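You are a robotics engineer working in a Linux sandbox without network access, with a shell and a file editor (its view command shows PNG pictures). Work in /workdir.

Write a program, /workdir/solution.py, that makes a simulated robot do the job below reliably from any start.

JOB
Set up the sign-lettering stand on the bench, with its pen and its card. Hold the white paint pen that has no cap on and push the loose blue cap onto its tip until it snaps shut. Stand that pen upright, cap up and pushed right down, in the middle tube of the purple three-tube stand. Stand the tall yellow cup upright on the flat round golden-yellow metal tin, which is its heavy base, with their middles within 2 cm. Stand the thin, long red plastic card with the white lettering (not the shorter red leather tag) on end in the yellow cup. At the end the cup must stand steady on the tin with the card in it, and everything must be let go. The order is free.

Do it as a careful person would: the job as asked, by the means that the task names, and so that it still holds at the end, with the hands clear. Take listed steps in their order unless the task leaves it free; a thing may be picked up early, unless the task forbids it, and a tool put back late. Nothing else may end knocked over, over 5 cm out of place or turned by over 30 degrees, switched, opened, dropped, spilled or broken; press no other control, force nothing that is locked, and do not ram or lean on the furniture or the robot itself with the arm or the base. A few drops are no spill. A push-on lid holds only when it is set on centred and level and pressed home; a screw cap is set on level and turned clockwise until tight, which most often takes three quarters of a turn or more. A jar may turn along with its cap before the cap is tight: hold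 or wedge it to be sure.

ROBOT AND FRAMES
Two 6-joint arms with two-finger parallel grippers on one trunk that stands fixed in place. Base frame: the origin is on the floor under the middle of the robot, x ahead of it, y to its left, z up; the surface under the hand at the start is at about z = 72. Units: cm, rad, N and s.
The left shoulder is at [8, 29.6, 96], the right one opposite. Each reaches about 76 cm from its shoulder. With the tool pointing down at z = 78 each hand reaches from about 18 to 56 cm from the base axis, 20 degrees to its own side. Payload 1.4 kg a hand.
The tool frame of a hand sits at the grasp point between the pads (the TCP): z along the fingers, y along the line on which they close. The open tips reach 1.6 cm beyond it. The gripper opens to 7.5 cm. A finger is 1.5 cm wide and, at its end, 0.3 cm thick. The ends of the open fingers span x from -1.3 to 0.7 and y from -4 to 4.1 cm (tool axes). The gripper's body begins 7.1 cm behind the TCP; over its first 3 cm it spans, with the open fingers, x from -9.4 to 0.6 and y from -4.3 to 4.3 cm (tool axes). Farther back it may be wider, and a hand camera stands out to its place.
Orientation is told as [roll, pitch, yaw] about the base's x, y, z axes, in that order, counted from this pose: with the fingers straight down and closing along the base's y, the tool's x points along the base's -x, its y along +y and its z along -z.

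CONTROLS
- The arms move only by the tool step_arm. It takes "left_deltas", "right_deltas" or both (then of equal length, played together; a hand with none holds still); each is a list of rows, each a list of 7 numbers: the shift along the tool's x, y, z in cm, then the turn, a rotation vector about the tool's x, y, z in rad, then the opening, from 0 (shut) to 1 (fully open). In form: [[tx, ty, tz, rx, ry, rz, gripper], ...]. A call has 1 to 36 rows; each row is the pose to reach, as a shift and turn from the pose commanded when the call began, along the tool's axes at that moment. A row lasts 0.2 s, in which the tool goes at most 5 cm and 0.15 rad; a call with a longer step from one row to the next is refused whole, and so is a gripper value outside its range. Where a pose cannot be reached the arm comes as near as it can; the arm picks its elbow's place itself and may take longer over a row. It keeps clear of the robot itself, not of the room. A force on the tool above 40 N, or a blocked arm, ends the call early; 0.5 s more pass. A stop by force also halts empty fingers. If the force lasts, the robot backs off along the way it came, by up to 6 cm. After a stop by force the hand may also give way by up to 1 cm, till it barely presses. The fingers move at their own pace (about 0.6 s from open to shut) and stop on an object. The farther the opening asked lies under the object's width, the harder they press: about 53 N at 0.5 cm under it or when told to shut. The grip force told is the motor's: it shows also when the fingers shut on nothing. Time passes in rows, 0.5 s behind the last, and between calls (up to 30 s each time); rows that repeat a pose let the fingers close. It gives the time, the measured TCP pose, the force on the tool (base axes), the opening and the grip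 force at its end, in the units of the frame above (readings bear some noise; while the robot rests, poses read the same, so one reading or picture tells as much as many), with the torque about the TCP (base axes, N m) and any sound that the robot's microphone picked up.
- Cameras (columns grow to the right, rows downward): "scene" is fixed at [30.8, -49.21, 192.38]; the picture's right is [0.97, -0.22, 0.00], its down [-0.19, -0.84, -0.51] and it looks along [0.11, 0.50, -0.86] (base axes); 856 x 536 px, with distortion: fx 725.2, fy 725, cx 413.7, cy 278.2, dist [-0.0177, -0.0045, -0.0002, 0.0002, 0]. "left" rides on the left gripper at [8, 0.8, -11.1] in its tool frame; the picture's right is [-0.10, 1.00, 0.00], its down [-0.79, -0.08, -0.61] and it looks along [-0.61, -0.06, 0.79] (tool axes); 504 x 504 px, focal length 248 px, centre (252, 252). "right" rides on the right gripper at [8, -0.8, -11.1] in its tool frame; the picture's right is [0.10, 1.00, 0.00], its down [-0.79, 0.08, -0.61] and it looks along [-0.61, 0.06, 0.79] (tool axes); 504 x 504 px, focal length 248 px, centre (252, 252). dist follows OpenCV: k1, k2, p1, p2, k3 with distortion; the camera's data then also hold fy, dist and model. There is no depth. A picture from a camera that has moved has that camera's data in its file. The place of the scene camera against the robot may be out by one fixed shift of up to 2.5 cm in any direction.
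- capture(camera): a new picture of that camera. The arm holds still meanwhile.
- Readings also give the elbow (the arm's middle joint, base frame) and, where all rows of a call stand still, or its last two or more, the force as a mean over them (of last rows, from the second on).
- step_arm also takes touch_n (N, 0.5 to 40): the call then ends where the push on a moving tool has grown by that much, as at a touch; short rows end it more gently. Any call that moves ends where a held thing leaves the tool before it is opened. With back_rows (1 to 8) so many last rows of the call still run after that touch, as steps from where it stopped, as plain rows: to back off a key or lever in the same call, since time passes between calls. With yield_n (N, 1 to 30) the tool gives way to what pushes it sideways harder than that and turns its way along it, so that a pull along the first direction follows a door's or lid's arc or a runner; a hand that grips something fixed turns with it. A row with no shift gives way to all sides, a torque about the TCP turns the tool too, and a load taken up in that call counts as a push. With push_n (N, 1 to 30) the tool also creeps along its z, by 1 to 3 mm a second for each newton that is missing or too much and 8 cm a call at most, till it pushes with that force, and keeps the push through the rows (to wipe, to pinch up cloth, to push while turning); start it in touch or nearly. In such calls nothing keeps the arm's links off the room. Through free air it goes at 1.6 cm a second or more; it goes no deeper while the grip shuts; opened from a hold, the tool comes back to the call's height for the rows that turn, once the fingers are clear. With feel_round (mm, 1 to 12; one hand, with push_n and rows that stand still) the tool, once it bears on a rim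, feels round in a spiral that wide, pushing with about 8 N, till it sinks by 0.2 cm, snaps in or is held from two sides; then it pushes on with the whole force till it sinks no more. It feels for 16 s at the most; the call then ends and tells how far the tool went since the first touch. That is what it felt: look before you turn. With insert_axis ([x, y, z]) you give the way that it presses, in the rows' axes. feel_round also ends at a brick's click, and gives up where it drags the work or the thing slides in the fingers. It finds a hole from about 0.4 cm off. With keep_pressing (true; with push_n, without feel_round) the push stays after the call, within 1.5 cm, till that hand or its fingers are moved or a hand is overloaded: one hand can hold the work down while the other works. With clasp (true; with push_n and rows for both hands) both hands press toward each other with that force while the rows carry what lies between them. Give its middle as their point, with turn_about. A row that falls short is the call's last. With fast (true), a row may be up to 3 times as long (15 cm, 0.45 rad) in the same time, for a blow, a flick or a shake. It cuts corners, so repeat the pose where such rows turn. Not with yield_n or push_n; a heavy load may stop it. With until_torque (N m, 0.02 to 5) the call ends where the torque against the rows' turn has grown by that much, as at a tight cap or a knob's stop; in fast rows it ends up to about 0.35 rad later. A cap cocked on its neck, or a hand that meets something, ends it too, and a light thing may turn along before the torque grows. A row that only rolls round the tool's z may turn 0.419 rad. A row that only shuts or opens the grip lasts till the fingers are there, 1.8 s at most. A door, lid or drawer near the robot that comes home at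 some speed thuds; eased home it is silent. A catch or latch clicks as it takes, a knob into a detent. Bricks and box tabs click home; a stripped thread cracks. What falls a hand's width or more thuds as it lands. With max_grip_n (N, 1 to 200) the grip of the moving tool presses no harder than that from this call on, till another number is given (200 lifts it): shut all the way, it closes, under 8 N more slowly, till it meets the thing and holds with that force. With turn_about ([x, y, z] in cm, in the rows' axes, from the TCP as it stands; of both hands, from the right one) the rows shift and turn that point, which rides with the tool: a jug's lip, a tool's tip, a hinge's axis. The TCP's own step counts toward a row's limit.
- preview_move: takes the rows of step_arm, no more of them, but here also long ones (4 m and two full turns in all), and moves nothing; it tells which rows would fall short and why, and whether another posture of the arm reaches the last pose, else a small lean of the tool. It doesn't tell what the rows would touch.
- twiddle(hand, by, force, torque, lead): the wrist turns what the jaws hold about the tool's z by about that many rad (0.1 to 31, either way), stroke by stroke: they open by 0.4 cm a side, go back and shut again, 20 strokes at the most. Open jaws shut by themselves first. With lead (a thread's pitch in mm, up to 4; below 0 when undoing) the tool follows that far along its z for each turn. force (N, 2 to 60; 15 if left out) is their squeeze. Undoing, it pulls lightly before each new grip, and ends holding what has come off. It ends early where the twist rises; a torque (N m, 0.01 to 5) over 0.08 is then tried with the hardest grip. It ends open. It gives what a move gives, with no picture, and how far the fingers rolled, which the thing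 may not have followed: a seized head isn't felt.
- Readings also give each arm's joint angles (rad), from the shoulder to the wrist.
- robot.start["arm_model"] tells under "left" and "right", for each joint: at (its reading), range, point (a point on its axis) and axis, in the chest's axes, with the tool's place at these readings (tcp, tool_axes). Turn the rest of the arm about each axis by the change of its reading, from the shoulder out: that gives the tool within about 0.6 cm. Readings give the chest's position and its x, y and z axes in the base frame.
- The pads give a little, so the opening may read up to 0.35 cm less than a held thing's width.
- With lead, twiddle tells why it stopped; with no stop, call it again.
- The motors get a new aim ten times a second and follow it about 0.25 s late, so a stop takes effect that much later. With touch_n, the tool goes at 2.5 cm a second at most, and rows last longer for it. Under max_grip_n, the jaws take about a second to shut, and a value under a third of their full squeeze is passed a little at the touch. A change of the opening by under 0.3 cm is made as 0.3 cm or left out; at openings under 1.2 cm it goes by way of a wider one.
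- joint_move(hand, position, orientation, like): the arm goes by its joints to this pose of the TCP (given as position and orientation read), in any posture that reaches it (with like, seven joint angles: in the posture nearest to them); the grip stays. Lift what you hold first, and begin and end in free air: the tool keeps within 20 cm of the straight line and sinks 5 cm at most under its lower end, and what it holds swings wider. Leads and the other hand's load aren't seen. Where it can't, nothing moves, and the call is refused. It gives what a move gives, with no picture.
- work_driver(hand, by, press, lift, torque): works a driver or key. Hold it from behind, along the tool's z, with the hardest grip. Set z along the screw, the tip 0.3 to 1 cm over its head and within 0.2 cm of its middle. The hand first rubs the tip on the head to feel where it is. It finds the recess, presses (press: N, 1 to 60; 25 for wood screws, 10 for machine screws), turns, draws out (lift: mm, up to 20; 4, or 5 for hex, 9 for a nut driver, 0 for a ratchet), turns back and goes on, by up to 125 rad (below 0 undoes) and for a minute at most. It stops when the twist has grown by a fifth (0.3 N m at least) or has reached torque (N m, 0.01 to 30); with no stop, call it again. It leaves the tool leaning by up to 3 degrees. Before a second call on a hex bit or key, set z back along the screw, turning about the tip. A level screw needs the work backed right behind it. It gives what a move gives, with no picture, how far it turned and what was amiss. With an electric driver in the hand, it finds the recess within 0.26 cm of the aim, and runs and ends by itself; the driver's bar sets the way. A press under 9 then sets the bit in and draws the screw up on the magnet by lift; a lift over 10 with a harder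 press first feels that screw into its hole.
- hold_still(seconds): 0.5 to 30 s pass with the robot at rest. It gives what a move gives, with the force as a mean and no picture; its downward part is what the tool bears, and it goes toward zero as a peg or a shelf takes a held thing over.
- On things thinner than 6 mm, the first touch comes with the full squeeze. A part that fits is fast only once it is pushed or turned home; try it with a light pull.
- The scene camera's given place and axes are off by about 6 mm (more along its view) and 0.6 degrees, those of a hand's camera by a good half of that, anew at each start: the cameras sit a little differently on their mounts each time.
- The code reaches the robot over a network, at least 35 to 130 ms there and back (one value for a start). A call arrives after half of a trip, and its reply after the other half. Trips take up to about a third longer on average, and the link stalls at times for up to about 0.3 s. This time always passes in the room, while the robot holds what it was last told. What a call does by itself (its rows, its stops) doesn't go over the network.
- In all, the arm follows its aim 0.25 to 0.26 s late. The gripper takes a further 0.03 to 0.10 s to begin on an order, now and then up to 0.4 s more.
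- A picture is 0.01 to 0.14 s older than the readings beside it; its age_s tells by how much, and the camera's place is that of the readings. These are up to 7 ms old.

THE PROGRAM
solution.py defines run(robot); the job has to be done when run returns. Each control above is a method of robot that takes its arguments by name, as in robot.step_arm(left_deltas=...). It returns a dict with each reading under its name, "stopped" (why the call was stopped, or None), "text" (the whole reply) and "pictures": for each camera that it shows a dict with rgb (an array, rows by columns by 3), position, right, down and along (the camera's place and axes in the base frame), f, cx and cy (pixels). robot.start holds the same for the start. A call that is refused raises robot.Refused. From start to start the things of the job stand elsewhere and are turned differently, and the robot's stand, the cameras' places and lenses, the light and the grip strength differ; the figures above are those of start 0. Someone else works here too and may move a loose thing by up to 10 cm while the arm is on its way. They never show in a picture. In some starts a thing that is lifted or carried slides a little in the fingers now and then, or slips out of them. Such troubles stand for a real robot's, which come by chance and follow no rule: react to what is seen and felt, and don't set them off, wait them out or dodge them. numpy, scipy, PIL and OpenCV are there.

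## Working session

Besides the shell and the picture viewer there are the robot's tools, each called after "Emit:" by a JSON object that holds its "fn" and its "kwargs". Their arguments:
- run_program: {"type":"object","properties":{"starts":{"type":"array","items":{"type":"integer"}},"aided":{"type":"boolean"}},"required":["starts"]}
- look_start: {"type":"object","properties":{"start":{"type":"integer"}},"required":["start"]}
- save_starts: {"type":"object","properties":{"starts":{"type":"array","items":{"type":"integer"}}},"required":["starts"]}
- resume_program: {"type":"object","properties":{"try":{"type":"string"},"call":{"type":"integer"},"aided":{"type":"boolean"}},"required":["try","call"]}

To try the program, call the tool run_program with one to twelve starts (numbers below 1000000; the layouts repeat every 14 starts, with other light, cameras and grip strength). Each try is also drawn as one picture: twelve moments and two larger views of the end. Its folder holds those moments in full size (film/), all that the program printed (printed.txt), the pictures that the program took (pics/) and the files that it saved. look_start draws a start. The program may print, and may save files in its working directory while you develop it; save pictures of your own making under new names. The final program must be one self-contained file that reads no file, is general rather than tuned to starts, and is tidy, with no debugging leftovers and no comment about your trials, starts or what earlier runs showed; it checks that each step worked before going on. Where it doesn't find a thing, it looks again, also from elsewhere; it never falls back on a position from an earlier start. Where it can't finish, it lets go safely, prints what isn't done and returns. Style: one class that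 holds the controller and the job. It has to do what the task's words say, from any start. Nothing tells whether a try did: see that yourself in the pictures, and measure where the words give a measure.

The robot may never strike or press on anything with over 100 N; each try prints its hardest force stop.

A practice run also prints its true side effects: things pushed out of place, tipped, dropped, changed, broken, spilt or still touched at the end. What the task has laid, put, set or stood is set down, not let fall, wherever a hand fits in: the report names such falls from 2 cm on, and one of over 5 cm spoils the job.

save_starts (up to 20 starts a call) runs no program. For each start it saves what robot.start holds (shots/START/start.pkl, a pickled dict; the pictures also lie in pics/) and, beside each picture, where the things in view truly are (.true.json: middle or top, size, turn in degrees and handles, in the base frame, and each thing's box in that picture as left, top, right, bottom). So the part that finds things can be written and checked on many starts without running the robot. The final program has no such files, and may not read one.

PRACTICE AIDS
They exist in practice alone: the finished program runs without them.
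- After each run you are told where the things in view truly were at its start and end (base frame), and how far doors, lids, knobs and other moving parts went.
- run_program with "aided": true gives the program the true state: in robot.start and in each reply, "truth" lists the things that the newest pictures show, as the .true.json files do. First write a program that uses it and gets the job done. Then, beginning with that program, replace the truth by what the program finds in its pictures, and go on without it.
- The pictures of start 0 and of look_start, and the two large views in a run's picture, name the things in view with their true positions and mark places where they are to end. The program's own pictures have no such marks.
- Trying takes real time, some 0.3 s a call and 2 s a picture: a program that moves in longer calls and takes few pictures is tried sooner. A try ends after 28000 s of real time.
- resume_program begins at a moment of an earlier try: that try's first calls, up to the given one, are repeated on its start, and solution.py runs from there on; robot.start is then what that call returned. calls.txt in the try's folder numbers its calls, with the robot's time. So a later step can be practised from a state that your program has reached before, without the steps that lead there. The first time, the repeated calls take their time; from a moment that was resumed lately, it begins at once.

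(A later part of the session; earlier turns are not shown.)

```bash
cd /workdir; cat dev/p2.py
```

```text
class SignStand:
    """The controller of both arms and the job. A step that goes wrong raises RuntimeError and is begun again."""

    def __init__(self, robot):
        self.robot = robot
        self.finger, self.fixed = gripper_parts()
        self.things = list(catalogue().values())
        self.stand, self.tin, self.cup, self.card, self.pen, self.cap = self.things
        self.cov = np.zeros((66, 66))
        for index, thing in enumerate(self.things):
            thing.span = slice(30 + 6 * index, 36 + 6 * index)
        self.hands = self.left, self.right = self.make_hand("left", 1, 0), self.make_hand("right", -1, 15)
        self.heard, self.capped, self.card_in = "", False, False

    # ---------------------------------------------------------------- the arms' state

    def make_hand(self, name, side, first):
        """A hand's error is made of six joint offsets, the six joints' play and a shift."""
        start = self.robot.start
        picture, reading = start["pictures"][name], self.reading(name, start)
        arm = arm_model(start["arm_model"][name], np.array(start["chest position"]))
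        angles = inverse(arm, reading)[0][0]
        body = picture["rgb"][440:500, 215:290].mean((0, 1))
        hand = Record(name=name, side=side, arm=arm, angles=angles, aim=angles, error=np.zeros(15), load=None,
                      span=slice(first, first + 15), width=start[f"{name}_width"], opening=FULL_OPENING,
                      gain=(np.array([0.97, 1, 1.05]) * body[1] / body).astype(np.float32),
                      nominal_mount=inv(reading) @ self.camera_pose(picture))
        hand.mount = self.calibrate(hand, develop(picture, hand.gain))
        spread = np.diag(np.r_[JOINT_OFFSET, JOINT_PLAY, [0.6] * 3])
        spread[12:, :6] = -forward(arm, angles)[1][:3] * JOINT_OFFSET
        self.cov[hand.span, hand.span] = spread @ spread.T
        return hand

    @staticmethod
    def reading(name, reply):
        axes = Rotation.from_euler("xyz", reply[f"{name}_orientation"]).as_matrix()
        return pose(reply[f"{name}_position"], axes) @ turn(Y, 180)

    @staticmethod
    def camera_pose(picture):
        axes = np.c_[picture["right"], picture["down"], picture["along"]]
        return pose(picture["position"], Rotation.from_matrix(axes).as_matrix())

    @staticmethod
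    def calibrate(hand, view):
        """Finds where the camera really sits from the outline of the open fingers."""
        share = (np.arange(6) + 0.5)[:, None, None] / 6
        prior = np.diag(np.repeat([0.35, 0.005], 3) ** -2.0)
        frame = nominal = inv(hand.nominal_mount)
        for reach in (14, 10, 6, 4, 3, 2):
            weight, pull = prior.copy(), -prior @ twist(nominal, frame)
            for side in (1, -1):
                corners = apply(frame, (FINGER + Y * hand.width / 2) * [1, side, 1])
                points = (corners[:-1] * share + corners[1:] * (1 - share)).reshape(-1, 3)
                sides = np.tile(np.diff(project(view, corners), axis=0), (6, 1))
                normals = sides[:, ::-1] * [-side, side] / norm(sides, axis=1)[:, None]
                pixels = project(view, points)
                offsets, found = find_edges(view, pixels, normals, np.full(len(points), "dark"), reach)
                trust = found * (pixels[:, 1] < 292) * np.minimum(norm(sides, axis=1) / 9, 4) / (1 + (4 * offsets / reach) ** 2)
                slopes = edge_slopes(view, points, normals, frame[:3, 3])
                weight += slopes.T @ (slopes * trust[:, None])
                pull += slopes.T @ (trust * offsets)
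            frame = nudge(frame, np.linalg.solve(weight, pull))
        return inv(frame)

    def follow(self, hand, reading):
        """Takes a new reading in. What was known of the joints' play fades as they move."""
        angles = inverse(hand.arm, reading)[0][0]
        moved = np.abs(angles - hand.angles).sum()
        kept = np.exp(-moved / 0.6) * (0.9 if moved > 0.012 else 1)
        offsets = np.arange(6) + hand.span.start
        play = offsets + 6
        hand.angles = angles
        hand.error[6:12] *= kept
        self.cov[play] *= kept
        self.cov[:, play] *= kept
        self.cov[play, play] += JOINT_PLAY ** 2 * (1 - kept ** 2)
        self.cov[offsets, offsets] += 0.002 ** 2 * moved

    @staticmethod
    def kinematics(hand, angles):
        frame, jacobian = forward(hand.arm, angles + hand.error[:6] + hand.error[6:12])
        return pose(hand.error[12:]) @ frame, jacobian

    def tool(self, hand):
        """Where the tool truly is."""
        return self.kinematics(hand, hand.angles)[0]

    @staticmethod
    def solve(hand, frames):
        """The joint readings that bring the tool to these true poses, and their margin to the arm's limits."""
        angles, stretch = inverse(hand.arm, pose(-hand.error[12:]) @ frames)
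        angles -= hand.error[:6] + hand.error[6:12]
        margins = np.c_[angles - hand.arm.limits[:, 0], hand.arm.limits[:, 1] - angles, np.sin(angles[:, 4]) - 0.2]
        return angles, np.minimum(margins.min(1) - 0.02, stretch)

    def other(self, hand):
        return self.right if hand is self.left else self.left

    def where(self, thing):
        return thing.pose if thing.holder is None else self.tool(thing.holder) @ thing.pose

    def hand_bodies(self, hand, tool, width):
        """The four pieces of the fingers and then the fixed parts, each with its pose."""
        fingers = [tool @ np.diag([1, side, 1, 1]) @ pose(Y * width / 2) for side in (1, -1)]
        return list(product(fingers, self.finger)) + [(tool, part) for part in self.fixed]

    def bodies(self, skip):
        """The convex bodies of all hands and known things but these."""
        skip = [id(item) for item in skip]
        found = [(self.where(thing), part) for thing in self.things for part in thing.parts
                 if thing.pose is not None and id(thing) not in skip]
        for hand in self.hands:
            if id(hand) not in skip:
                found += self.hand_bodies(hand, self.tool(hand), hand.width)
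        return found

    # ---------------------------------------------------------------- seeing

    def settle_at(self, thing, frame, holder, freedom):
        """Gives a thing a new pose, in the holder's axes if it has one, and says how far it may stray from it."""
        thing.pose, thing.holder, thing.freedom, thing.doubt = frame, holder, np.diag(np.array(freedom, float)), 0
        if holder is not None:
            thing.freedom[:3, 3:] = np.cross(np.diag(freedom[3:]), frame[:3, 3] - PADS).T
        self.loosen(thing)

    def loosen(self, thing):
        self.cov[thing.span] = self.cov[:, thing.span] = 0
        self.cov[thing.span, thing.span] = thing.freedom @ thing.freedom.T

    def relate(self, hand, thing):
        """The thing's pose in this hand's camera, and how that depends on the filter's state."""
        world, slopes = self.where(thing), np.zeros((6, len(self.cov)))
        slopes[:, thing.span] = np.kron(np.eye(2), world[:3, :3] @ thing.pose[:3, :3].T)
        for mover, sign in ((thing.holder, 1), (hand, -1)):
            if mover is not None:
                tool, jacobian = self.kinematics(mover, mover.angles)
                carry = np.eye(6)
                carry[:3, 3:] = np.cross(world[:3, 3] - tool[:3, 3], np.eye(3))
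                slopes[:, mover.span] += sign * carry @ np.c_[jacobian, jacobian, np.eye(6, 3)]
        camera = inv(self.tool(hand) @ hand.mount)
        return camera @ world, np.kron(np.eye(2), camera[:3, :3]) @ slopes

    def fit(self, view, thing, guess, reaches):
        """Fits a thing's outline to the picture, beginning at a guess of its pose."""
        start, slopes = self.relate(view.hand, Record(**{**vars(thing), **vars(guess)}))
        free = slopes[:, thing.span] @ guess.freedom
        prior = inv(slopes @ self.cov @ slopes.T + free @ free.T + 1e-5 * np.eye(6))
        match, frame = Record(guess=guess, quality=0, share=0), start
        for reach in reaches:
            points, normals, colours = outline(view, thing, frame)
            own = [part.planes @ inv(frame) + [0, 0, 0, 0.05] for part in thing.parts]
            shown = in_sight(view, points, view.screens + own)
            if thing.holder is view.hand:  # blue turns black in the shade between the fingers
                shown &= (colours != "blue") | (apply(view.hand.mount, points)[:, 2] > 0.2)
            if shown.sum() < 14 or norm(frame[:3, 3]) > 55:
                return Record(guess=guess, quality=0, share=0)
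            points, normals, colours = points[shown], normals[shown], colours[shown]
            offsets, found = find_edges(view, project(view, points), normals, colours, reach)
            rows = edge_slopes(view, points, normals, frame[:3, 3])
            if thing.round:
                rows[:, 3:] -= np.outer(rows[:, 3:] @ frame[:3, 2], frame[:3, 2])
            trust = found * np.where(colours == "white", 0.35, 1) / (1 + (3 * offsets / reach) ** 2) / (0.12 + found.sum() / 200)
            match.frame, match.share, match.rows, match.offsets, match.trust = frame, shown.mean(), rows, offsets, trust
            match.points, match.colours, match.normals = points, colours, normals
            match.good = found * (np.abs(offsets) < max(1.3, reach - 1))
            step = np.linalg.solve(prior + rows.T @ (rows * trust[:, None]),
                                   rows.T @ (trust * offsets) - prior @ twist(start, frame))
            frame = nudge(frame, step)
        along = match.normals @ np.linalg.eigh(match.normals.T @ match.normals)[1]
        side = 2 * np.abs(along).argmax(1) + (along.sum(1) > 0)
        groups = [side == index for index in range(4)] + [match.colours == colour for colour in set(match.colours)]
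        weakest = min((match.good[group].sum() + 2) / (group.sum() + 2) for group in groups)
        match.quality = 0.7 * match.good.mean() + 0.3 * weakest + 0.15 * (match.colours == "white").mean()
        return match

    def guesses(self, view, thing):
        """Poses worth trying for a thing that isn't where it was thought to be."""
        if thing.holder is not None:
            return [Record(pose=pose(PADS) @ turn(Y, angle) @ pose(-PADS) @ thing.pose @ pose(slide * Z), freedom=thing.freedom)
                    for angle in (-40, -25, -12, 0, 12, 25, 40) for slide in (-1.5, -0.7, 0, 0.7, 1.5)]
        camera, found = self.tool(view.hand) @ view.hand.mount, []
        for rest, (middle, area) in product(thing.rests, blobs(view, thing.colour)):
            ray = camera[:3, :3] @ np.r_[(middle - view.centre) / view.focal, 1]
            depth = (BENCH + apply(rest, thing.mark)[2] - camera[2, 3]) / min(ray[2], -0.05)
            place = camera[:3, 3] + depth * ray
            if depth * norm(ray) > 48 or not thing.patch[0] < area * (depth / view.focal) ** 2 / norm(ray) < thing.patch[1]:
                continue
            if thing.pose is not None and norm((place - thing.pose[:3, 3])[:2]) > 16 + 8 * thing.doubt:
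                continue
            yaws = [0] if thing.round and rest[2, 2] > 0.9 else np.arange(0, 360 if thing.mark.any() else 180, 10)
            for frame in turn(Z, yaws) @ rest:
                frame[:3, 3] = place - frame[:3, :3] @ thing.mark
                found.append(Record(pose=frame, freedom=np.diag(ON_BENCH)))
        return found

    def sight(self, view, thing, search):
        """Looks for one thing in a picture and tells whether it was seen."""
        camera = self.tool(view.hand) @ view.hand.mount
        fingers = self.hand_bodies(view.hand, self.tool(view.hand), view.hand.width)[:4]
        view.screens = [part.planes @ inv(frame) @ camera - [0, 0, 0, margin]
                        for bodies, margin in ((fingers, 0.06), (self.bodies([thing, view.hand]), 0.3))
                        for frame, part in bodies]
        least_quality, least_share = (0.6, 0.15) if thing.holder else (0.72, 0.3)
        if thing.pose is not None:
            for reaches in ((4, 3, 2, 2), (18, 12, 8, 5, 3, 2, 2)):
                match = self.fit(view, thing, Record(pose=thing.pose, freedom=thing.freedom), reaches)
                if match.share < least_share and thing.holder:
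                    return False
                if match.quality > least_quality and match.share > least_share and self.fuse(view, thing, match):
                    return True
        if not search:
            return False
        rough = sorted((self.fit(view, thing, guess, (10, 5)) for guess in self.guesses(view, thing)), key=lambda m: -m.quality)
        fine = [self.fit(view, thing, match.guess, (10, 8, 5, 4, 3, 2, 2)) for match in rough[:5] if match.quality > 0.25]
        for match in sorted(fine, key=lambda m: -m.quality * min(m.share, 0.8)):
            if match.quality > least_quality + 0.04 and match.share > 1.8 * least_share:
                before = thing.pose, thing.freedom
                thing.pose, thing.freedom = match.guess.pose, match.guess.freedom
                self.loosen(thing)
                if self.fuse(view, thing, match):
                    return True
                thing.pose, thing.freedom = before
        return False

    def fuse(self, view, thing, match):
        """Takes a fitted pose into the filter. One that is far from what was known means that the thing has moved."""
        system = np.c_[np.ones(len(match.rows)), match.rows, match.offsets] * np.sqrt(match.trust)[:, None]
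        system = np.linalg.qr(np.vstack([system, np.eye(1, 8) / 0.3]), mode="r")[1:7]  # edges may all lie a bit out or in
        root, measured = system[:, 1:7], system[:, 7]
        floor = root @ np.c_[np.diag(np.repeat([0.02, 0.004], 3)), np.r_[0.008 * match.frame[:3, 3], 0, 0, 0]]
        noise = np.eye(6) + floor @ floor.T

        def compare():
            frame, slopes = self.relate(view.hand, thing)
            gap = twist(match.frame, frame)
            if thing.round:
                gap[3:] = swing(match.frame[:3, 2], frame[:3, 2])
            return measured - root @ gap, root @ slopes

        surprise, slopes = compare()
        own = slopes[:, thing.span] @ thing.freedom
        expected = slopes @ self.cov @ slopes.T + noise
        match.misfit = surprise @ np.linalg.solve(expected, surprise)
        if surprise @ np.linalg.solve(expected + own @ own.T, surprise) > 50:
            return False
        if match.misfit > 25:
            self.loosen(thing)
        total = np.zeros(len(self.cov))
        for _ in range(3):
            surprise, slopes = compare()
            gain = np.linalg.solve(slopes @ self.cov @ slopes.T + noise, slopes @ self.cov).T
            step = gain @ (surprise + slopes @ total) - total
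            total += step
            for hand in self.hands:
                hand.error += step[hand.span]
            for each in self.things:
                if each.pose is not None:
                    each.pose = nudge(each.pose, step[each.span])
        self.cov -= gain @ slopes @ self.cov
        self.cov = (self.cov + self.cov.T) / 2
        thing.doubt = 0
        return True

    def look(self, hand, *wanted):
        """Takes a picture, updates what it shows and tells whether all the wanted things were seen."""
        reply = self.robot.capture(camera=hand.name)
        self.heard += reply["text"]
        picture = reply["pictures"][hand.name]
        self.follow(hand, self.camera_pose(picture) @ inv(hand.nominal_mount))
        return self.study(hand, picture, wanted)

    def study(self, hand, picture, wanted):
        view = develop(picture, hand.gain)
        view.hand, complete = hand, True
        for thing in self.things:
            sought = any(thing is each for each in wanted)
            complete &= self.sight(view, thing, sought or thing.pose is None) or not sought
        return complete

    # ---------------------------------------------------------------- moving

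    def drive(self, paths, **options):
        """Plays rows of joint angles, given as (hand, rows) with rows of equal length."""
        for first in range(0, len(paths[0][1]), 24):
            for hand, path in paths:
                origin = inv(forward(hand.arm, hand.aim)[0])
                steps = [twist(np.eye(4), origin @ forward(hand.arm, row)[0]) for row in path[first:first + 24]]
                options[f"{hand.name}_deltas"] = [[*map(float, step), hand.opening / FULL_OPENING] for step in steps]
            reply = self.robot.step_arm(**options)
            for hand, path in paths:
                hand.aim = path[first:first + 24][-1]
            self.note(reply)
            if reply["stopped"]:
                for hand, _ in paths:
                    hand.aim = hand.angles
            for hand in self.hands:
                if hand.load is not None and hand.width < hand.held_width - 0.4:
                    self.lose(hand)
            if reply["stopped"]:
                raise RuntimeError(f"the arm was stopped: {reply['stopped']}")

    def note(self, reply):
        self.heard += reply["text"]
        for hand in self.hands:
            hand.width = reply[f"{hand.name}_width"]
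            self.follow(hand, self.reading(hand.name, reply))

    def path(self, hand, route, pace):
        """Rows of joint angles through these poses, straight where the arm allows it; None if one is out of reach."""
        rows, start = [hand.angles], self.tool(hand)
        for end in route:
            gap = twist(start, end)
            count = 1 + int(1.5 * max(norm(gap[:3]) / pace, norm(gap[3:]) / 0.1))
            share = np.linspace(0, 1, count + 1)[1:]
            angles, margin = self.solve(hand, np.array([nudge(start, gap * s * s * (3 - 2 * s)) for s in share]))
            if margin[-1] < -0.015:
                return None
            if margin.min() < -0.015 or np.abs(np.diff(np.vstack([rows[-1], angles]), axis=0)).max() > 0.25:
                change = angles[-1] - rows[-1]
                share = np.linspace(0, 1, 2 + int(1.5 * np.abs(change) @ np.maximum(np.array([60, 55, 50, 25, 22, 5]) / pace, 10)))[1:]
                angles = rows[-1] + np.outer(share * share * (3 - 2 * share), change)
            rows += list(angles)
            start = end
        return np.array(rows[1:])

    def play(self, hand, rows):
        """Plays a path with as much lead as the joints' friction takes away."""
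        previous, lead, aims = hand.angles, np.clip(hand.aim - hand.angles, -FRICTION_LAG, FRICTION_LAG), []
        extra = hand.aim - hand.angles - lead
        count = int(np.abs(extra).sum() / 0.04)
        aims += [hand.aim - extra * (index + 1) / (count + 1) for index in range(count)]
        for row in rows:
            lead = np.clip(lead + 4 * (row - previous), -FRICTION_LAG, FRICTION_LAG)
            aims.append(row + lead)
            previous = row
        self.drive([(hand, aims + aims[-1:])])

    def move(self, hand, goal, pace=1.5, within=None):
        """Goes straight to a pose, and if asked to corrects what friction leaves over."""
        rows = self.path(hand, [goal], pace)
        if rows is None:
            raise RuntimeError("a pose is out of reach")
        self.play(hand, rows)
        if within:
            self.trim(hand, rows[-1], within)

    def trim(self, hand, angles, within):
        point = np.zeros(3) if hand.load is None else hand.load.pose[:3, 3]
        for _ in range(6):
            if norm(apply(self.kinematics(hand, angles)[0], point) - apply(self.tool(hand), point)) < within:
                return
            error, lead = angles - hand.angles, hand.aim - hand.angles
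            needed = np.sign(error) * np.clip(lead * np.sign(error), 0.7 * FRICTION_LAG, 3 * FRICTION_LAG)
            self.drive([(hand, [np.where(np.abs(error) > 0.0015, angles + needed, hand.aim)] * 2)])

    def clearance(self, hand, frames, width, obstacles):
        """For each pose, the least distance of the hand and its load from the obstacles, and of its body from the bench."""
        own = [apply(frame, part.cover) for frame, part in self.hand_bodies(hand, np.eye(4), width)]
        load = [apply(hand.load.pose, part.cover) for part in hand.load.parts] if hand.load else []
        points = np.array([apply(frame, np.vstack(own + load)) for frame in frames])
        room = np.where(points[..., 2] < BENCH - 0.6, -1.0, 5.0)
        body = slice(sum(map(len, own[:4])), sum(map(len, own)))
        room[:, body] = np.minimum(points[:, body, 2] - BENCH, 5)
        for frame, part in obstacles:
            corners = apply(frame, part.corners)
            near = ((points > corners.min(0) - 3) & (points < corners.max(0) + 3)).all(2)
            if near.any():
                planes = part.planes @ inv(frame)
                room[near] = np.minimum(room[near], (points[near] @ planes[:, :3].T + planes[:, 3]).max(1))
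        return room.min(1)

    def travel(self, hand, goal):
        """Goes to a pose by the lowest way that keeps clear of the things and the other hand."""
        start, obstacles = self.tool(hand), self.bodies([hand, hand.load])
        gap, width = twist(start, goal), max(hand.width, hand.opening)
        needed = min(1.8, self.clearance(hand, [start, goal], width, obstacles).min() - 0.2)
        least = 0 if hand.load or norm(gap[:2]) < 6 else max(0, BENCH + 11 - min(start[2, 3], goal[2, 3]))
        best, pace = None, 1.6 if hand.load else 3
        for lift, pull in sorted(product((0, 2, 5, 9, 14), (0, 4, 8, 12, 16)), key=lambda way: 2 * way[0] + way[1]):
            floor = min(start[2, 3], goal[2, 3]) + least + lift
            route = [start] + [pose(-pull * X) @ nudge(start, gap * share) for share in (0.2, 0.8) if pull] + [goal]
            route = [pose(max(0, floor - frame[2, 3]) * Z) @ frame for frame in route] + [goal]
            rows = self.path(hand, [frame for frame, before in zip(route, [start] + route) if norm(frame - before) > 0.01] or [goal], pace)
            if rows is not None:
                room = self.clearance(hand, [self.kinematics(hand, row)[0] for row in rows], width, obstacles).min()
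                if best is None or room > best[0]:
                    best = room, rows
                if room >= needed:
                    break
        if best is None or best[0] < min(needed, 0.2):
            raise RuntimeError("there is no clear way")
        self.play(hand, best[1])

    def choose(self, options, cost, skip=(), width=None):
        """The index of the best of several ways to do something. Each (hand, poses) must be in reach and clear."""
        obstacles = self.bodies([*skip, *self.hands, *(hand.load for hand in self.hands)])
        for hand, frames in options:
            angles, margin = self.solve(hand, frames)
            twisted = 0.3 * (angles[:, 5] ** 2 + (angles[:, 4] - np.pi / 2) ** 2)
            cost = cost + np.where(margin > 0.01, 5 * ramp(margin, 0.3, 0) ** 2 + twisted, np.inf) / len(options)
        best, lowest = None, np.inf
        for index in np.argsort(cost)[:400]:
            if cost[index] >= lowest:
                break
            room = min(self.clearance(hand, [frames[index]], width or hand.width, obstacles)[0] for hand, frames in options)
            total = cost[index] + 10 * ramp(room, 3, 0) ** 2
            if room > 0.3 and total < lowest:
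                best, lowest = index, total
        return best

    def grip(self, hand, opening, squeeze=None):
        hand.opening = float(np.clip(opening, 0, FULL_OPENING))
        self.drive([(hand, [hand.aim] * 3)], **({"max_grip_n": squeeze} if squeeze else {}))

    def relax(self, *hands):
        """Takes away whatever the hands press with."""
        count = 2 + int(max(np.abs(hand.aim - hand.angles).sum() for hand in hands) / 0.05)
        self.drive([(hand, np.linspace(hand.aim, hand.angles, count + 1)[1:]) for hand in hands])
```

```bash
cd /workdir; cat dev/p3.py
```

```text
    # ---------------------------------------------------------------- handling things

    def make_way(self, hand, place):
        """Takes the other hand aside if it is near the place where this one is to work."""
        other = self.other(hand)
        tool = self.tool(other)
        if other.side * (tool[1, 3] - place[1]) > 22:
            return
        if other.load is None:
            self.park(other, place[1] + 26 * other.side)
        else:
            self.travel(other, pose([min(0, 46 - tool[0, 3]), place[1] + 24 * other.side - tool[1, 3], max(0, BENCH + 6 - tool[2, 3])]) @ tool)

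    def park(self, hand, y=0.0):
        self.travel(hand, hand_pose([33, hand.side * max(26, hand.side * y), BENCH + 24], 0, 15))

    def inspect(self, hand, place, distance):
        """Brings a hand's camera over a place, if it can."""
        yaw, tilt = grid(range(-120, 121, 15), (0, 15, 30, 45))
        frames = hand_pose(place, yaw, tilt) @ pose([-1.5, 0, -distance])
        best = self.choose([(hand, frames)], np.abs(tilt - 20) / 20)
        if best is not None:
            self.make_way(hand, frames[best, :3, 3])
            self.travel(hand, frames[best])
        return best is not None

    def find(self, thing):
        """Looks for a thing where it was last known, and then all over the bench."""
        places = list(grid((46, 56, 36), (-16, 16, 0, -32, 32), [BENCH]).T)
        if thing.pose is not None:
            last = np.r_[thing.pose[:2, 3], BENCH]
            places = [last] + sorted(places, key=lambda place: norm(place - last))
        for place in places:
            hand = min(self.hands, key=lambda hand: 30 * (hand.load is not None) - hand.side * place[1])
            if self.inspect(hand, place, 16) and self.look(hand, thing):
                return
            thing.doubt += 1
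        raise RuntimeError(f"the {thing.name} is not to be found")

    def locate(self, thing):
        if thing.pose is None or thing.doubt:
            self.find(thing)

    def upright(self, thing):
        return self.where(thing)[2, 2] > 0.9

    def width(self, thing):
        return {"cup": 2 * CUP_RADIUS, "card": 2.95, "pen": 2 * PEN_RADIUS, "cap": 2 * CAP_RADIUS}[thing.name]

    def end_grips(self, thing, yaw, tilt):
        """Poses of the tool, in the thing's axes, that hold it by its upper end."""
        height = {"cup": CUP_END - 1.7, "card": CARD_END - 0.3, "pen": CAP_SEAT + CAP_END - 0.7, "cap": CAP_END - 0.7}[thing.name]
        return hand_pose(height * Z, yaw, tilt) @ pose(0.3 * X)

    def grips(self, hand, thing):
        """Poses of the tool for picking a thing up, and what speaks against each."""
        if self.upright(thing):
            yaw, tilt = grid(range(-120, 121, 10), range(10, 46, 4))
            return pose(thing.pose[:3, 3]) @ self.end_grips(thing, yaw, tilt), ((tilt - 29) / 8) ** 2
        way, tilt = grid((1, -1), range(-10, 46, 5))
        along = {"card": -2.0 * way, "cup": 2.5, "cap": 1.3 * hand.side,
                 "pen": CAP_SEAT + 0.7 if self.capped and hand is self.left else -0.6}[thing.name] + 0 * way
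        places = apply(thing.pose, np.outer(along, Z))
        places[:, 2] = BENCH + 0.55 * np.abs(np.sin(np.radians(tilt))) + 2 * (thing is self.cup)
        cost = np.where(way * along < 0, ((tilt - 22) / 14) ** 2, 6 + (tilt / 8) ** 2)
        return hand_pose(places, heading(thing.pose[:3, 2]) + 90 - 90 * way, tilt) @ pose([-0.11, 0, -1.63]), cost

    def plan_grip(self, hand, thing):
        """The best grip as a pose in the thing's axes; None if there is none."""
        frames, cost = self.grips(hand, thing)
        if self.upright(thing):  # it is to go onto the tin, or comes from there
            start, end = (each.pose[:3, 3] - hand.arm.point[0] for each in (thing, self.tin))
            carried = pose(self.tin.pose[:3, 3] + thing.rests[0][:3, 3] + 3 * Z) @ turn(Z, heading(end) - heading(start)) @ pose(-thing.pose[:3, 3])
            cost = cost + 20 * ramp(self.solve(hand, carried @ frames)[1], 0.12, 0)
        best = self.choose([(hand, frames), (hand, frames @ pose(-5 * Z))], cost, [thing], min(self.width(thing) + 2, FULL_OPENING))
        return None if best is None else inv(thing.pose) @ frames[best]

    def close_in(self, hand, thing, grasp, distances):
        """Goes toward a grip in steps, looking before each and after the last. False if the thing has gone elsewhere."""
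        goal = self.where(thing) @ grasp
        for distance in (*distances, None):
            if not self.look(hand, thing):
                return False
            change, goal = twist(goal, self.where(thing) @ grasp), self.where(thing) @ grasp
            if norm(change[:3]) > (0.7 if distance is None else 2.5) or norm(change[3:]) > 0.2:
                return False
            if distance is not None:
                self.move(hand, goal @ pose(-distance * Z), within=0.15)
        return True

    def take(self, hand, thing):
        for _ in range(4):
            self.locate(thing)
            grasp = self.plan_grip(hand, thing)
            if grasp is None:
                raise RuntimeError(f"the {hand.name} hand can't grip the {thing.name}")
            self.make_way(hand, thing.pose[:3, 3])
            self.grip(hand, self.width(thing) + 2)
            self.travel(hand, thing.pose @ grasp @ pose(-7 * Z))
            if self.close_in(hand, thing, grasp, (4, 0.7)):
                sink, thing.origin = 0 if self.upright(thing) else 0.2, thing.pose
                self.move(hand, pose(-sink * Z) @ thing.pose @ grasp, pace=0.4)
                if self.grasp(hand, thing, self.width(thing)):
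                    self.move(hand, pose(1.5 * Z) @ self.tool(hand), pace=0.8)
                    self.check_load(hand)
                    return
            self.move(hand, self.tool(hand) @ pose(-4 * Z))
            thing.doubt = 0 if self.look(hand, thing) else 1
        raise RuntimeError(f"the {thing.name} couldn't be picked up")

    def grasp(self, hand, thing, width):
        """Shuts the fingers on a thing, which centres it between them. They open again if the width is wrong."""
        opening = hand.opening
        self.grip(hand, 0, 25 if thing is self.card and width > 1 else 200)
        if not max(width - 0.4, 0.06) < hand.width < width + 0.25:
            self.grip(hand, opening)
            return False
        frame = inv(self.tool(hand)) @ self.where(thing)
        if thing.round:
            straighten = swing(frame[:3, 2], frame[:3, 2] * [1, 0, 1])
        else:
            across = frame[:3, np.abs(frame[1, :2]).argmax()]
            straighten = swing(across, Y * np.sign(across[1]))
        self.settle_at(thing, nudge(frame, np.r_[0, -frame[1, 3], 0, straighten]), hand, IN_HAND)
        hand.load, hand.held_width = thing, hand.width
        return True

    def check_load(self, hand):
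        """Sees how the load lies in the hand."""
        self.look(hand, hand.load)

    def lose(self, hand):
        thing, hand.load = hand.load, None
        if thing.holder is hand:
            self.settle_at(thing, pose([*self.where(thing)[:2, 3], BENCH]) @ thing.rests[-1], None, ON_BENCH)
            thing.doubt = 1
        raise RuntimeError(f"the {thing.name} has slipped out of the {hand.name} hand")

    def release(self, hand, room=1.6):
        """Opens the fingers by so much and draws them off the load."""
        hand.load = None
        self.grip(hand, hand.width + room)
        self.move(hand, self.tool(hand) @ pose(-4.5 * Z), pace=0.8)

    def put(self, hand, support, rim, seat, foot, tolerance, sink=0.3):
        """Stands the load upright in the middle of a support. Rim and seat are heights on the support, foot is
        the load's lower end; it is brought over the rim to within the tolerance, and then down to the seat."""
        thing = hand.load

        def above(height, yaw):
            standing = turn(Z, yaw) @ turn(X, 180 * (foot > 0)) @ pose(-foot * Z)
            return pose(support.pose[:3, 3] + height * Z) @ standing @ inv(thing.pose)

        def offset():
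            return apply(self.where(thing), foot * Z) - support.pose[:3, 3]

        for _ in range(3):
            self.locate(support)
            yaws = np.arange(0, 360, 8)
            best = self.choose([(hand, above(height, yaws)) for height in (seat + 1, rim + 2)], np.zeros(len(yaws)), [support])
            if best is None:
                raise RuntimeError(f"the {thing.name} can't be brought to the {support.name}")
            yaw, place = yaws[best], support.pose[:3, 3]
            self.make_way(hand, place)
            self.travel(hand, above(rim + 2, yaw))
            self.check_load(hand)
            support.doubt = 0 if self.look(hand, support) else 1
            if not support.doubt and norm(support.pose[:3, 3] - place) < 1.5:
                break
        else:
            raise RuntimeError(f"the {support.name} isn't where it should be")
        for _ in range(5):
            self.move(hand, above(rim + 0.6, yaw), pace=0.8, within=0.6 * tolerance)
            self.look(hand, support, thing)
            if norm(offset()[:2]) < tolerance:
                break
        if rim > seat:
            self.move(hand, above(rim - 1.5, yaw), pace=0.3)
            if offset()[2] > rim - 0.8:
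                self.move(hand, above(rim + 2, yaw), pace=0.8)
                raise RuntimeError(f"the {thing.name} has caught on the rim of the {support.name}")
        self.move(hand, above(seat - sink, yaw), pace=0.5)
        self.relax(hand)
        standing = above(seat, yaw) @ thing.pose
        self.settle_at(thing, standing, None, (1, 1, 0.1, 0.01, 0.01, 0) if rim == seat else (0.5, 0.5, 0.3, 0.15, 0.15, 0.3))
        self.release(hand, 1.0 if thing is self.card else 1.6)

    def meet(self, giver, end, takes, stiff=False):
        """Holds the giver's load out with this end (+1 or -1) toward the other hand, and brings that one near.
        Of the other hand's poses in the load's axes, the one that was chosen is returned."""
        thing, taker = giver.load, self.other(giver)
        in_the_way = self.hand_bodies(giver, self.tool(giver), giver.width)
        room = np.min([self.clearance(taker, pose(100 * Z) @ self.where(thing) @ pose(back * end * Z) @ takes, taker.width,
                                      [(pose(100 * Z) @ frame, part) for frame, part in in_the_way]) for back in (0, 3, 7)], 0)
        unfit = 3 * np.abs((thing.pose @ takes)[:, 1, 1]) * stiff + 10 * ramp(room, 1.5, 0)
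        x, y, z, yaw, rise, roll = grid((42, 47), (-10, 0, 10), (13, 18, 24), range(0, 360, 15), (-20, 0, 20, 40), range(0, 360, 15))
        offers = pose(np.c_[x, y, BENCH + z]) @ turn(Z, yaw) @ turn(Y, end * (90 - rise)) @ turn(Z, roll) @ pose(-4 * end * Z)
        offer, index = grid(np.flatnonzero(self.solve(giver, offers @ inv(thing.pose))[1] > 0.05), np.argsort(unfit)[:10]).astype(int)
        offers = offers[offer]
        gives, joins, waits = offers @ inv(thing.pose), offers @ takes[index], offers @ pose(7 * end * Z) @ takes[index]
        cost = z[offer] / 5 + unfit[index]
        if stiff:
            cost += 10 * np.max([strain(hand.arm, self.solve(hand, frames)[0], offers[:, :3, 3], offers[:, :3, 2]) ** 2 @ STIFFNESS
                                 for hand, frames in ((giver, gives), (taker, joins))], 0)
        best = self.choose([(giver, gives), (taker, joins), (taker, waits)], cost)
        if best is None:
            raise RuntimeError("the hands can't meet")
        self.make_way(giver, gives[best, :3, 3])
        self.travel(giver, gives[best])
        self.check_load(giver)
        self.travel(taker, self.where(thing) @ pose(7 * end * Z) @ takes[index[best]])
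        return takes[index[best]]

    def hand_over(self, giver):
        """The other hand takes the load by its free end."""
        thing, taker = giver.load, self.other(giver)
        end = 1 if thing.round else -np.sign(apply(inv(thing.pose), PADS)[2])
        yaw, tilt = grid(range(0, 360, 15), [29]) if thing.round else grid((90, 270), (16, 22, 28))
        width = self.width(thing) if thing.round else 0.3
        self.grip(taker, width + 2)
        grasp = self.meet(giver, end, turn(X, 90 - 90 * end) @ self.end_grips(thing, yaw, tilt))
        if self.close_in(taker, thing, grasp, (3.5, 2)):
            self.move(taker, self.where(thing) @ grasp, pace=0.5, within=0.15)
            if self.grasp(taker, thing, width):
                self.release(giver)
                self.check_load(taker)
                return
        self.move(taker, self.where(thing) @ grasp @ pose(-6 * Z))
        raise RuntimeError(f"the {thing.name} couldn't be handed over")

    # ---------------------------------------------------------------- the job

    def cap_offset(self):
        """The middle of the cap's mouth in the pen's axes."""
        return apply(inv(self.where(self.pen)) @ self.where(self.cap), -CAP_END * Z)

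    def cap_pose(self, mouth, lean=np.zeros(3)):
        """The left tool's pose that has the cap's mouth at this place in the pen's axes, leaning by this rotation."""
        pen = self.where(self.pen)
        axes = pen[:3, :3].T @ self.where(self.cap)[:3, :3]
        return pen @ pose(mouth, rot(lean) @ rot(swing(axes[:, 2], Z)) @ axes) @ pose(CAP_END * Z) @ inv(self.cap.pose)

    def bear(self, stages):
        """Has the cap press on the pen. A stage is the joint angles of both arms and a force in the pen's axes."""
        pen, rows = self.where(self.pen), [[hand.aim] for hand in self.hands]
        for *postures, force in stages:
            for hand, angles, aims in zip(self.hands, postures, rows):
                aim = angles + strain(hand.arm, angles, apply(pen, PEN_NECK * Z), hand.side * pen[:3, :3] @ force)
                aims += list(np.linspace(aims[-1], aim, 7)[1:])
        self.drive([(hand, aims[1:] + aims[-1:]) for hand, aims in zip(self.hands, rows)])

    def hook_on(self, direction):
        """Hooks the cap's rim over the pen's neck at a slant, draws it to the middle and straightens it."""
        side = rot(np.radians(direction) * Z) @ X
        lean = np.radians(13) * np.cross(side, Z)
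        for height, tolerance in ((PEN_TIP + 2, 0.6), (PEN_TIP + 0.4, 0.2), (PEN_NECK + 0.45, 0.13)):
            mouth = height * Z - 0.18 * side
            for _ in range(4):
                self.move(self.left, self.cap_pose(mouth, lean), pace=0.6, within=0.8 * tolerance)
                self.look(self.left, self.pen, self.cap)
                if height > PEN_TIP:
                    self.look(self.right, self.pen, self.cap)
                if norm((self.cap_offset() - mouth) * [1, 1, 0.4]) < tolerance:
                    break
        self.bear([(self.solve(self.left, self.cap_pose((PEN_NECK - depth) * Z - 0.18 * slant * side, slant * lean))[0][0],
                    self.right.angles, draw * side - 2.7 * Z)
                   for depth, slant, draw in ((0.05, 1, 0), (0.15, 1, 2.5), (0.55, 0, 2), (1.05, 0, 0))])
        self.look(self.left, self.pen, self.cap)
        return self.cap_offset()[2] < PEN_NECK - 1

    def press_home(self):
        """Pushes harder step by step until the cap snaps, and tries it with a light pull."""
        for force in (6, 9, 11, 13, 16, 20):
            if "snap" not in self.heard:
                self.bear([(self.left.angles, self.right.angles, -force * Z)])
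        self.bear([(self.left.angles, self.right.angles, 3 * Z)])
        self.relax(*self.hands)
        return "snap" in self.heard and self.cap_offset()[2] < PEN_SHOULDER + 0.8

    def cap_pen(self):
        if self.left.load is not self.cap:
            self.locate(self.cap)
            if self.plan_grip(self.left, self.cap) is None:
                self.take(self.right, self.cap)
                self.put(self.right, self.tin, TIN_END, TIN_END, -CAP_END, 1.0)
            self.take(self.left, self.cap)
        if self.right.load is not self.pen:
            self.take(self.right, self.pen)
        self.meet(self.right, 1, pose(CAP_SEAT * Z) @ turn(Z, np.arange(0, 360, 10)) @ inv(self.cap.pose), stiff=True)
        self.look(self.left, self.pen, self.cap)
        self.look(self.right, self.pen, self.cap)
        self.heard, offer = "", self.tool(self.right)
        for direction in (0, 180, 90, 270, 45, 225):
            if self.hook_on(direction) and self.press_home():
                break
            self.relax(*self.hands)
            self.move(self.left, self.cap_pose((PEN_TIP + 3) * Z), pace=0.5)
            self.move(self.right, offer)
        else:
            raise RuntimeError("the cap won't go on")
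        self.capped, self.left.load, self.pen.parts = True, self.pen, [self.pen.parts[0], cap_body(CAP_SEAT)]
        self.settle_at(self.pen, self.cap.pose @ pose(-CAP_SEAT * Z), self.left, IN_HAND)
        self.things = [thing for thing in self.things if thing is not self.cap]
        self.release(self.right)
        self.look(self.right, self.pen)
        self.check_load(self.left)

    def stand_pen(self):
        self.put(self.left, self.stand, TUBE_MOUTH, TUBE_FLOOR, PEN_TAIL, 0.15, sink=1.2)
        self.look(self.left, self.pen)

    def stand_cup(self):
        self.take(self.left, self.cup)
        self.put(self.left, self.tin, TIN_END, TIN_END, -CUP_END, 0.4)
        self.look(self.left, self.cup)

    def stand_card(self):
        self.take(self.left, self.card)
        self.hand_over(self.left)
        foot = -CARD_END * np.sign(apply(inv(self.card.pose), PADS)[2])
        self.put(self.right, self.cup, CUP_END, CUP_FLOOR, foot, 0.4, sink=0)
        self.look(self.right, self.cup)

    def survey(self):
        for hand in self.hands:
            self.study(hand, self.robot.start["pictures"][hand.name], ())
        for hand, y in ((self.left, 26), (self.right, -24), (self.right, -6), (self.left, 12)):
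            if self.inspect(hand, [49, y, BENCH], 17):
                self.look(hand)
        for thing in self.things:
            self.locate(thing)

    def run(self):
        self.survey()
        self.cap_pen()
        self.stand_pen()
        self.stand_cup()
        self.stand_card()
        for hand in self.hands:
            self.park(hand)


def run(robot):
    SignStand(robot).run()
```

```bash
cd /workdir; cat dev/hook.py; cat dev/rp.py; cat dev/lg.sh; cat dev/tr.py; cat dev/pc.py; cat dev/mont.py; ls runs; ls runs/012* ; ls shots/1; ls shots/1/pics
```

```text
"dev subclass: logging and overlays"
import sys,os,pickle,time,copy
import numpy as np, cv2
np.set_printoptions(precision=2,suppress=True,linewidth=170)
NAMES={'stand':'paint pen stand','tin':'wax tin','cup':'pen cup','card':'colour swatch','pen':'paint pen','cap':'paint pen cap'}
def load():
    import types
    m=types.ModuleType('main'); src=''.join(open(f'/workdir/dev/{f}.py').read() for f in('p1','p2','p3') if os.path.exists(f'/workdir/dev/{f}.py'))
    open(f'/tmp/main_{os.getpid()}.py','w').write(src)
    exec(compile(src,f'/tmp/main_{os.getpid()}.py','exec'),m.__dict__); return m
M=load()
class Spy:
    def __init__(s,r): s.r=r; s.start=r.start; s.Refused=getattr(r,'Refused',Exception); s.n=0; s.truth={t['name']:t for t in r.start.get('truth',[])}; s.last=r.start; s.fresh=dict(s.truth)
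    def __getattr__(s,k):
        def f(**kw):
            rep=getattr(s.r,k)(**kw); s.n+=1
            if 'truth' in rep: s.fresh={t['name']:t for t in rep['truth']}; s.truth.update(s.fresh)
            if 'left_position' in rep: s.last=rep
            return rep
        return f
class Dev(M.SignStand):
    out='.'
    def __init__(s,robot):
        s.f=open(os.path.join(s.out,'log.txt'),'w'); s.k=0
        super().__init__(Spy(robot))
    def log(s,*a): print(f'[{s.robot.n}]',*a,file=s.f,flush=True)
    def fit(s,view,thing,guess,reaches):
        m=super().fit(view,thing,guess,reaches)
        if len(reaches)>2 and m.quality>s.best.get(thing.name,(None,0))[1]: s.best[thing.name]=(m,m.quality)
        return m
    def fuse(s,view,thing,match):
        ok=super().fuse(view,thing,match); s.fused[thing.name]=(match,ok); s.view=view; return ok
    def study(s,hand,picture,wanted):
        s.best={};s.fused={}; t0=time.time()
        state=dict(things=s.things,hands=s.hands,cov=s.cov,hand=hand.name,picture=picture,wanted=[w.name for w in wanted],truth=s.robot.fresh,extra={k:getattr(s,k) for k in('capped','card_in','cap','heard') if hasattr(s,k)})
        s.k=s.robot.n if s.robot.n else s.k-1
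        if s.out=='.':
            os.makedirs('st',exist_ok=True); pickle.dump(state,open(f'st/{s.k}.pkl','wb'))
        r=super().study(hand,picture,wanted)
        o=cv2.resize(picture['rgb'][:335,:,::-1],None,fx=2,fy=2,interpolation=cv2.INTER_CUBIC); V=M.Record(focal=picture['f'],centre=np.array([picture['cx'],picture['cy']])); txt=[]
        for th in s.things:
            m,ok=s.fused.get(th.name,(s.best.get(th.name,(None,))[0],False))
            if m is None: continue
            for a,g in zip(M.project(V,m.points),m.good): cv2.circle(o,tuple(np.round((a+.5)*2-.5).astype(int)),1,((0,255,0) if ok else (0,255,255)) if g else (0,0,255),-1)
            t=s.robot.fresh.get(NAMES[th.name]); e=''
            if ok and t and 'centre' in t: e=str((s.where(th)[:3,3]-t['centre']).round(2)).replace('  ',' ')
            txt.append(f"{th.name}{'' if ok else '?'} q{m.quality:.2f} s{m.share:.1f} m{getattr(m,'misfit',-1):.0f}{e}")
        cv2.putText(o,f'{s.k} {hand.name}',(5,25),0,0.9,(255,0,255),2)
        os.makedirs(os.path.join(s.out,'ov'),exist_ok=True); cv2.imwrite(os.path.join(s.out,f'ov/{s.k:03d}.jpg'),o)
        s.log('look',hand.name[0],[w.name for w in wanted],r,'%.1fs'%(time.time()-t0),' | '.join(txt))
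        s.img=o
        return r
    def note(s,reply):
        super().note(reply)
        extra=[l for l in reply['text'].split('\n') if not l.startswith(('left_','right_','t:','chest','left joints','right joints','truth'))]
        if extra or reply['stopped']: s.log('  reply',reply['stopped'],extra)
def traced(name):
    def f(s,*a,**k):
        d=lambda x:getattr(x,'name',None) or (str(x[:3,3].round(1)) if isinstance(x,np.ndarray) and x.shape==(4,4) else (str(x) if isinstance(x,(int,float,str)) else '.'))
        try: r=getattr(M.SignStand,name)(s,*a,**k)
        except RuntimeError as e:
            s.log('FAIL',name,*map(d,a),e); raise
        x=''
        if name in('move','travel'):
            g=M.twist(a[1],s.tool(a[0])); x=f"err {g[:3]} {np.degrees(g[3:]).round(1)} F{s.robot.last[a[0].name+'_wrist_force']}"
        if name=='grip': x=f"w {a[0].width} f {s.robot.last[a[0].name+'_finger_force']}"
        if name in('hook_on','press_home'): x=f'{r} {s.cap_offset()} {np.degrees((M.inv(s.where(s.pen))@s.where(s.cap))[:2,2])}'
        s.log(name,*map(d,a),x); return r
    return f
for n in 'move travel grip take put release meet hand_over find cap_pen stand_pen stand_cup stand_card hook_on press_home lay_down locate_x'.split():
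    if hasattr(M.SignStand,n): setattr(Dev,n,traced(n))
"replay saved looks: rp.py run k[,k..] [thing] ; a+b runs them in sequence"
import sys;sys.path.insert(0,'/workdir/dev')
from hook import *
from crop import zoom,sheet
def restore(d,path,robot=None):
    S=pickle.load(open(path,'rb')); cat=M.catalogue()
    d.finger,d.fixed=M.gripper_parts(); d.things=S['things']; d.hands=tuple(S['hands']); d.left,d.right=d.hands; d.cov=S['cov']; d.heard=''; d.capped=d.card_in=False
    for k,v in S.get('extra',{}).items(): setattr(d,k,v)
    for t in d.things:
        capped=t.name=='pen' and t.parts[-1].corners[:,2].max()>6.5
        for k,v in vars(cat[t.name]).items():
            if k not in('pose','holder','freedom','doubt','origin') and not(capped and hasattr(t,k)) or not hasattr(t,k): setattr(t,k,v)
        if t.freedom.ndim==1: t.freedom=np.diag(t.freedom)
        setattr(d,t.name,t)
    return S
def offline(run,k):
    d=Dev.__new__(Dev); d.out='/tmp/o'; d.f=sys.stdout; d.k=0
    S=restore(d,f'/workdir/runs/{run}/st/{k}.pkl'); d.robot=M.Record(n=k,fresh=S['truth']); return d,S
def replay(run,ks):
    d,S=offline(run,ks[0])
    for k in ks:
        S=pickle.load(open(f'/workdir/runs/{run}/st/{k}.pkl','rb')); d.robot.n=k; d.robot.fresh=S['truth']
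        for h,g in zip(d.hands,S['hands']): d.follow(h,M.forward(h.arm,g.angles)[0]); h.width=g.width
        d.study(getattr(d,S['hand']),S['picture'],[getattr(d,n) for n in S['wanted']])
        yield d,S
if __name__=='__main__':
    ims=[]
    for grp in sys.argv[2].split(','):
        for d,S in replay(sys.argv[1],[int(k) for k in grp.split('+')]):
            if d.cap.holder and d.pen.holder and not d.capped: print('   offset',d.cap_offset(),np.degrees((M.inv(d.where(d.pen))@d.where(d.cap))[:2,2]))
            if len(sys.argv)>3:
                ms=[d.fused[n][0] if n in d.fused else d.best[n][0] for n in sys.argv[3].split(',') if n in d.best]
                if ms: ims.append(zoom(S['picture']['rgb'],M.Record(points=np.vstack([m.points for m in ms]),good=np.concatenate([m.good for m in ms]))))
            else: ims.append(d.img)
    if ims: sheet(ims,min(len(ims),4 if len(sys.argv)>3 else 2))
def resume(robot,run,k):
    d=Dev.__new__(Dev); d.f=open('log.txt','w'); d.k=0; d.robot=Spy(robot); d.robot.n=k
    S=restore(d,f'/workdir/runs/{run}/st/{k}.pkl'); d.robot.fresh=S['truth']
    d.study(getattr(d,S['hand']),S['picture'],[getattr(d,n) for n in S['wanted']]); return d
#!/bin/bash
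sed 's/stand[?]* q[^|]*| //; s/tin[?]* q[^|]*| //; s/cup[?]* q[^|]*| //; s/card[?]* q[^|]*| //; s/array//g; s/  */ /g' /workdir/runs/$1/log.txt | cut -c1-${2:-230}
import pickle,numpy as np,sys,glob
sys.path.insert(0,'/workdir/dev'); import hook
last={}
for k in sorted(int(f.split('/')[-1][:-4]) for f in glob.glob(f'runs/{sys.argv[1]}/st/*.pkl')):
    T=pickle.load(open(f'runs/{sys.argv[1]}/st/{k}.pkl','rb'))['truth']
    for n in sys.argv[2].split(','):
        t=T.get(hook.NAMES[n])
        if t and (n not in last or np.abs(np.array(t['centre'])-last[n]).max()>0.15): print(k,n,t['centre'],t['yaw'],t.get('tilt')); last[n]=t['centre']
import pickle,numpy as np,sys,glob
sys.path.insert(0,'/workdir/dev'); import hook
for k in sorted(int(f.split('/')[-1][:-4]) for f in glob.glob(f'runs/{sys.argv[1]}/st/*.pkl')):
    S=pickle.load(open(f'runs/{sys.argv[1]}/st/{k}.pkl','rb')); T=S['truth']
    if 'paint pen' in T and 'paint pen cap' in T and S['hand']=='left':
        p,c=T['paint pen'],T['paint pen cap']; v=np.array(c['centre'])-p['centre']
        if np.linalg.norm(v)<9: print(k,p['centre'],c['centre'],np.linalg.norm(v).round(2),p.get('tilt'),c.get('tilt'))
import sys,cv2,numpy as np
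def mont(files,cols,out,scale=1.0):
    ims=[cv2.imread(f) for f in files]
    ims=[cv2.resize(i,None,fx=scale,fy=scale,interpolation=cv2.INTER_AREA if scale<1 else cv2.INTER_CUBIC) for i in ims]
    h=max(i.shape[0] for i in ims);w=max(i.shape[1] for i in ims)
    rows=(len(ims)+cols-1)//cols
    M=np.zeros((rows*h,cols*w,3),np.uint8)
    for k,i in enumerate(ims):
        M[k//cols*h:k//cols*h+i.shape[0],k%cols*w:k%cols*w+i.shape[1]]=i
    cv2.imwrite(out,M)
if __name__=='__main__':
    mont(sys.argv[4:],int(sys.argv[2]),sys.argv[1],float(sys.argv[3]))
002_start0
003_start0
003_start5
003_start9
004_start0
005_start1
006_start1
007_start1
008_start1
009_start1
010_start1
011_start1
012_start1
calls.txt
film
film.png
log.txt
ov
pics
printed.txt
solution.py
st
pics
start.pkl
000_left.json
000_left.png
000_left.true.json
000_right.json
000_right.png
000_right.true.json
000_scene.json
000_scene.png
000_scene.true.json
```

```bash
cd /workdir; cat shots/1/pics/000_left.true.json | head -c 3000; echo; cat solution.py; cat dev/tab.py
```

```text
{"time_s": 0.0, "things": [{"name": "paint pen", "centre": [50.1, -9.9, 72.8], "size": [1.6, 1.6, 12.3], "yaw": 91.0, "tilt": 90, "foot_top_z": [71.7, 73.9], "box": [15, 260, 62, 321]}, {"name": "paint pen stand middle well", "top": [54.0, 10.0, 72.8], "size": [2.2, 2.2], "yaw": 0.0}, {"name": "pen cup", "centre": [50.1, 33.3, 76.5], "size": [6.4, 6.4, 9.0], "yaw": -119.0, "tilt": 0, "foot_top_z": [72.0, 81.0], "box": [291, 260, 327, 331]}, {"name": "wax tin", "centre": [46.6, -2.0, 73.0], "size": [8.4, 8.4, 2.0], "yaw": -165.0, "tilt": 0, "foot_top_z": [72.0, 74.0], "box": [48, 249, 113, 299]}, {"name": "colour swatch", "centre": [51.8, 23.4, 72.2], "size": [7.5, 3.0, 0.4], "yaw": -94.0, "tilt": 0, "foot_top_z": [72.0, 72.4], "box":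 [227, 281, 273, 296]}, {"name": "pen tub", "top": [50.1, 33.3, 72.4], "size": [4.4, 4.4], "yaw": -119.0}, {"name": "wheeled stand", "centre": [10.5, 299.0, 33.7], "size": [41.0, 48.0, 67.5], "yaw": 0.0, "tilt": 0, "foot_top_z": [0.0, 67.5]}, {"name": "paint pen cap", "centre": [48.0, -28.0, 74.0], "size": [1.8, 1.8, 4.0], "yaw": 0.0, "tilt": 0, "foot_top_z": [72.0, 76.0]}, {"name": "badge front", "centre": [61.2, -48.5, 72.3], "size": [5.8, 5.8, 0.6], "yaw": -88.0, "tilt": 0, "foot_top_z": [72.0, 72.6]}, {"name": "paint pen stand", "centre": [54.0, 10.0, 74.4], "size": [15.0, 7.0, 4.8], "yaw": 0.0, "tilt": 0, "foot_top_z": [72.0, 76.8], "box": [187, 286, 200, 334]}, {"name": "badge back", "centre": [61.2, -40.0, 72.3], "size": [5.4, 5.4, 0.7], "yaw": -88.0, "tilt": 0, "foot_top_z": [72.0, 72.7]}, {"name": "leather key tag", "centre": [63.0, -58.0, 72.2], "size": [6.0, 3.4, 0.5], "yaw": -88.0, "tilt": 0, "foot_top_z": [72.0, 72.5]}, {"name": "ball bearing", "centre": [60.5, -28.5, 72.3], "size": [2.2, 2.2, 0.7], "yaw": -92.0, "tilt": 0, "foot_top_z": [72.0, 72.7]}, {"name": "printed vase", "centre": [65.1, 27.1, 76.5], "size": [6.1, 6.2, 9.0], "yaw": 20.0, "tilt": 0, "foot_top_z": [72.0, 81.0]}, {"name": "badge front", "centre": [68.0, -47.0, 72.3], "size": [5.8, 5.8, 0.6], "yaw": -95.0, "tilt": 0, "foot_top_z": [72.0, 72.6]}, {"name": "game turret", "centre": [54.0, 50.0, 74.8], "size": [3.8, 3.6, 5.6], "yaw": -95.0, "tilt": 0, "foot_top_z": [72.0, 77.6], "box": [406, 280, 443, 319]}]}
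import sys
sys.path.insert(0,'/workdir/dev')
import rp,numpy as np
from hook import M
def run(robot):
    d=rp.resume(robot,'010_start1',150); L=d.left
    d.move(L,d.tool(L)@M.pose([0,0,0.7]),pace=0.4); d.grasp(L,d.cup,6.4); d.move(L,M.pose([0,0,2.5])@d.tool(L),pace=0.8); d.look(L,d.cup)
    for step in ([-3,0,0],[-3,-3,0],[-3,-3,0],[0,-3,0],[0,-3,0],[0,-3,0],[0,-3,0]):
        d.move(L,M.pose(np.array(step)+[0,0,82-d.tool(L)[2,3]])@d.tool(L),pace=1.6); d.look(L,d.cup); d.log(d.cup.pose[:3,3],d.cup.pose[:3,2],L.width,d.robot.last['left_finger_force'],d.robot.truth['pen cup'])
    d.put(L,d.tin,M.TIN_END,M.TIN_END,-M.CUP_END,0.4); d.look(L,d.cup)
    d.stand_card()
    for h in d.hands: d.park(h)
import json,pickle,glob,sys
names=["paint pen","paint pen cap","paint pen stand","paint pen stand middle well","pen cup","wax tin","colour swatch"]
for s in range(20):
    T={}
    for c in ['scene','left','right']:
        for t in json.load(open(f'shots/{s}/pics/000_{c}.true.json'))['things']:
            T.setdefault(t['name'],t)
    st=pickle.load(open(f'shots/{s}/start.pkl','rb'))
    print('==',s,st['left_position'],st['right_position'],st['chest position'],st['pictures']['scene']['position'],st['pictures']['scene']['f'],st['pictures']['scene']['rgb'].shape)
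    for n in names:
        t=T.get(n)
        if t: print('   ',n,t.get('centre',t.get('top')),t['size'],t['yaw'],t.get('tilt'),t.get('foot_top_z'))
        else: print('   ',n,'MISSING')
    print('    others',[(n,t.get('centre')) for n,t in T.items() if n not in names])
```

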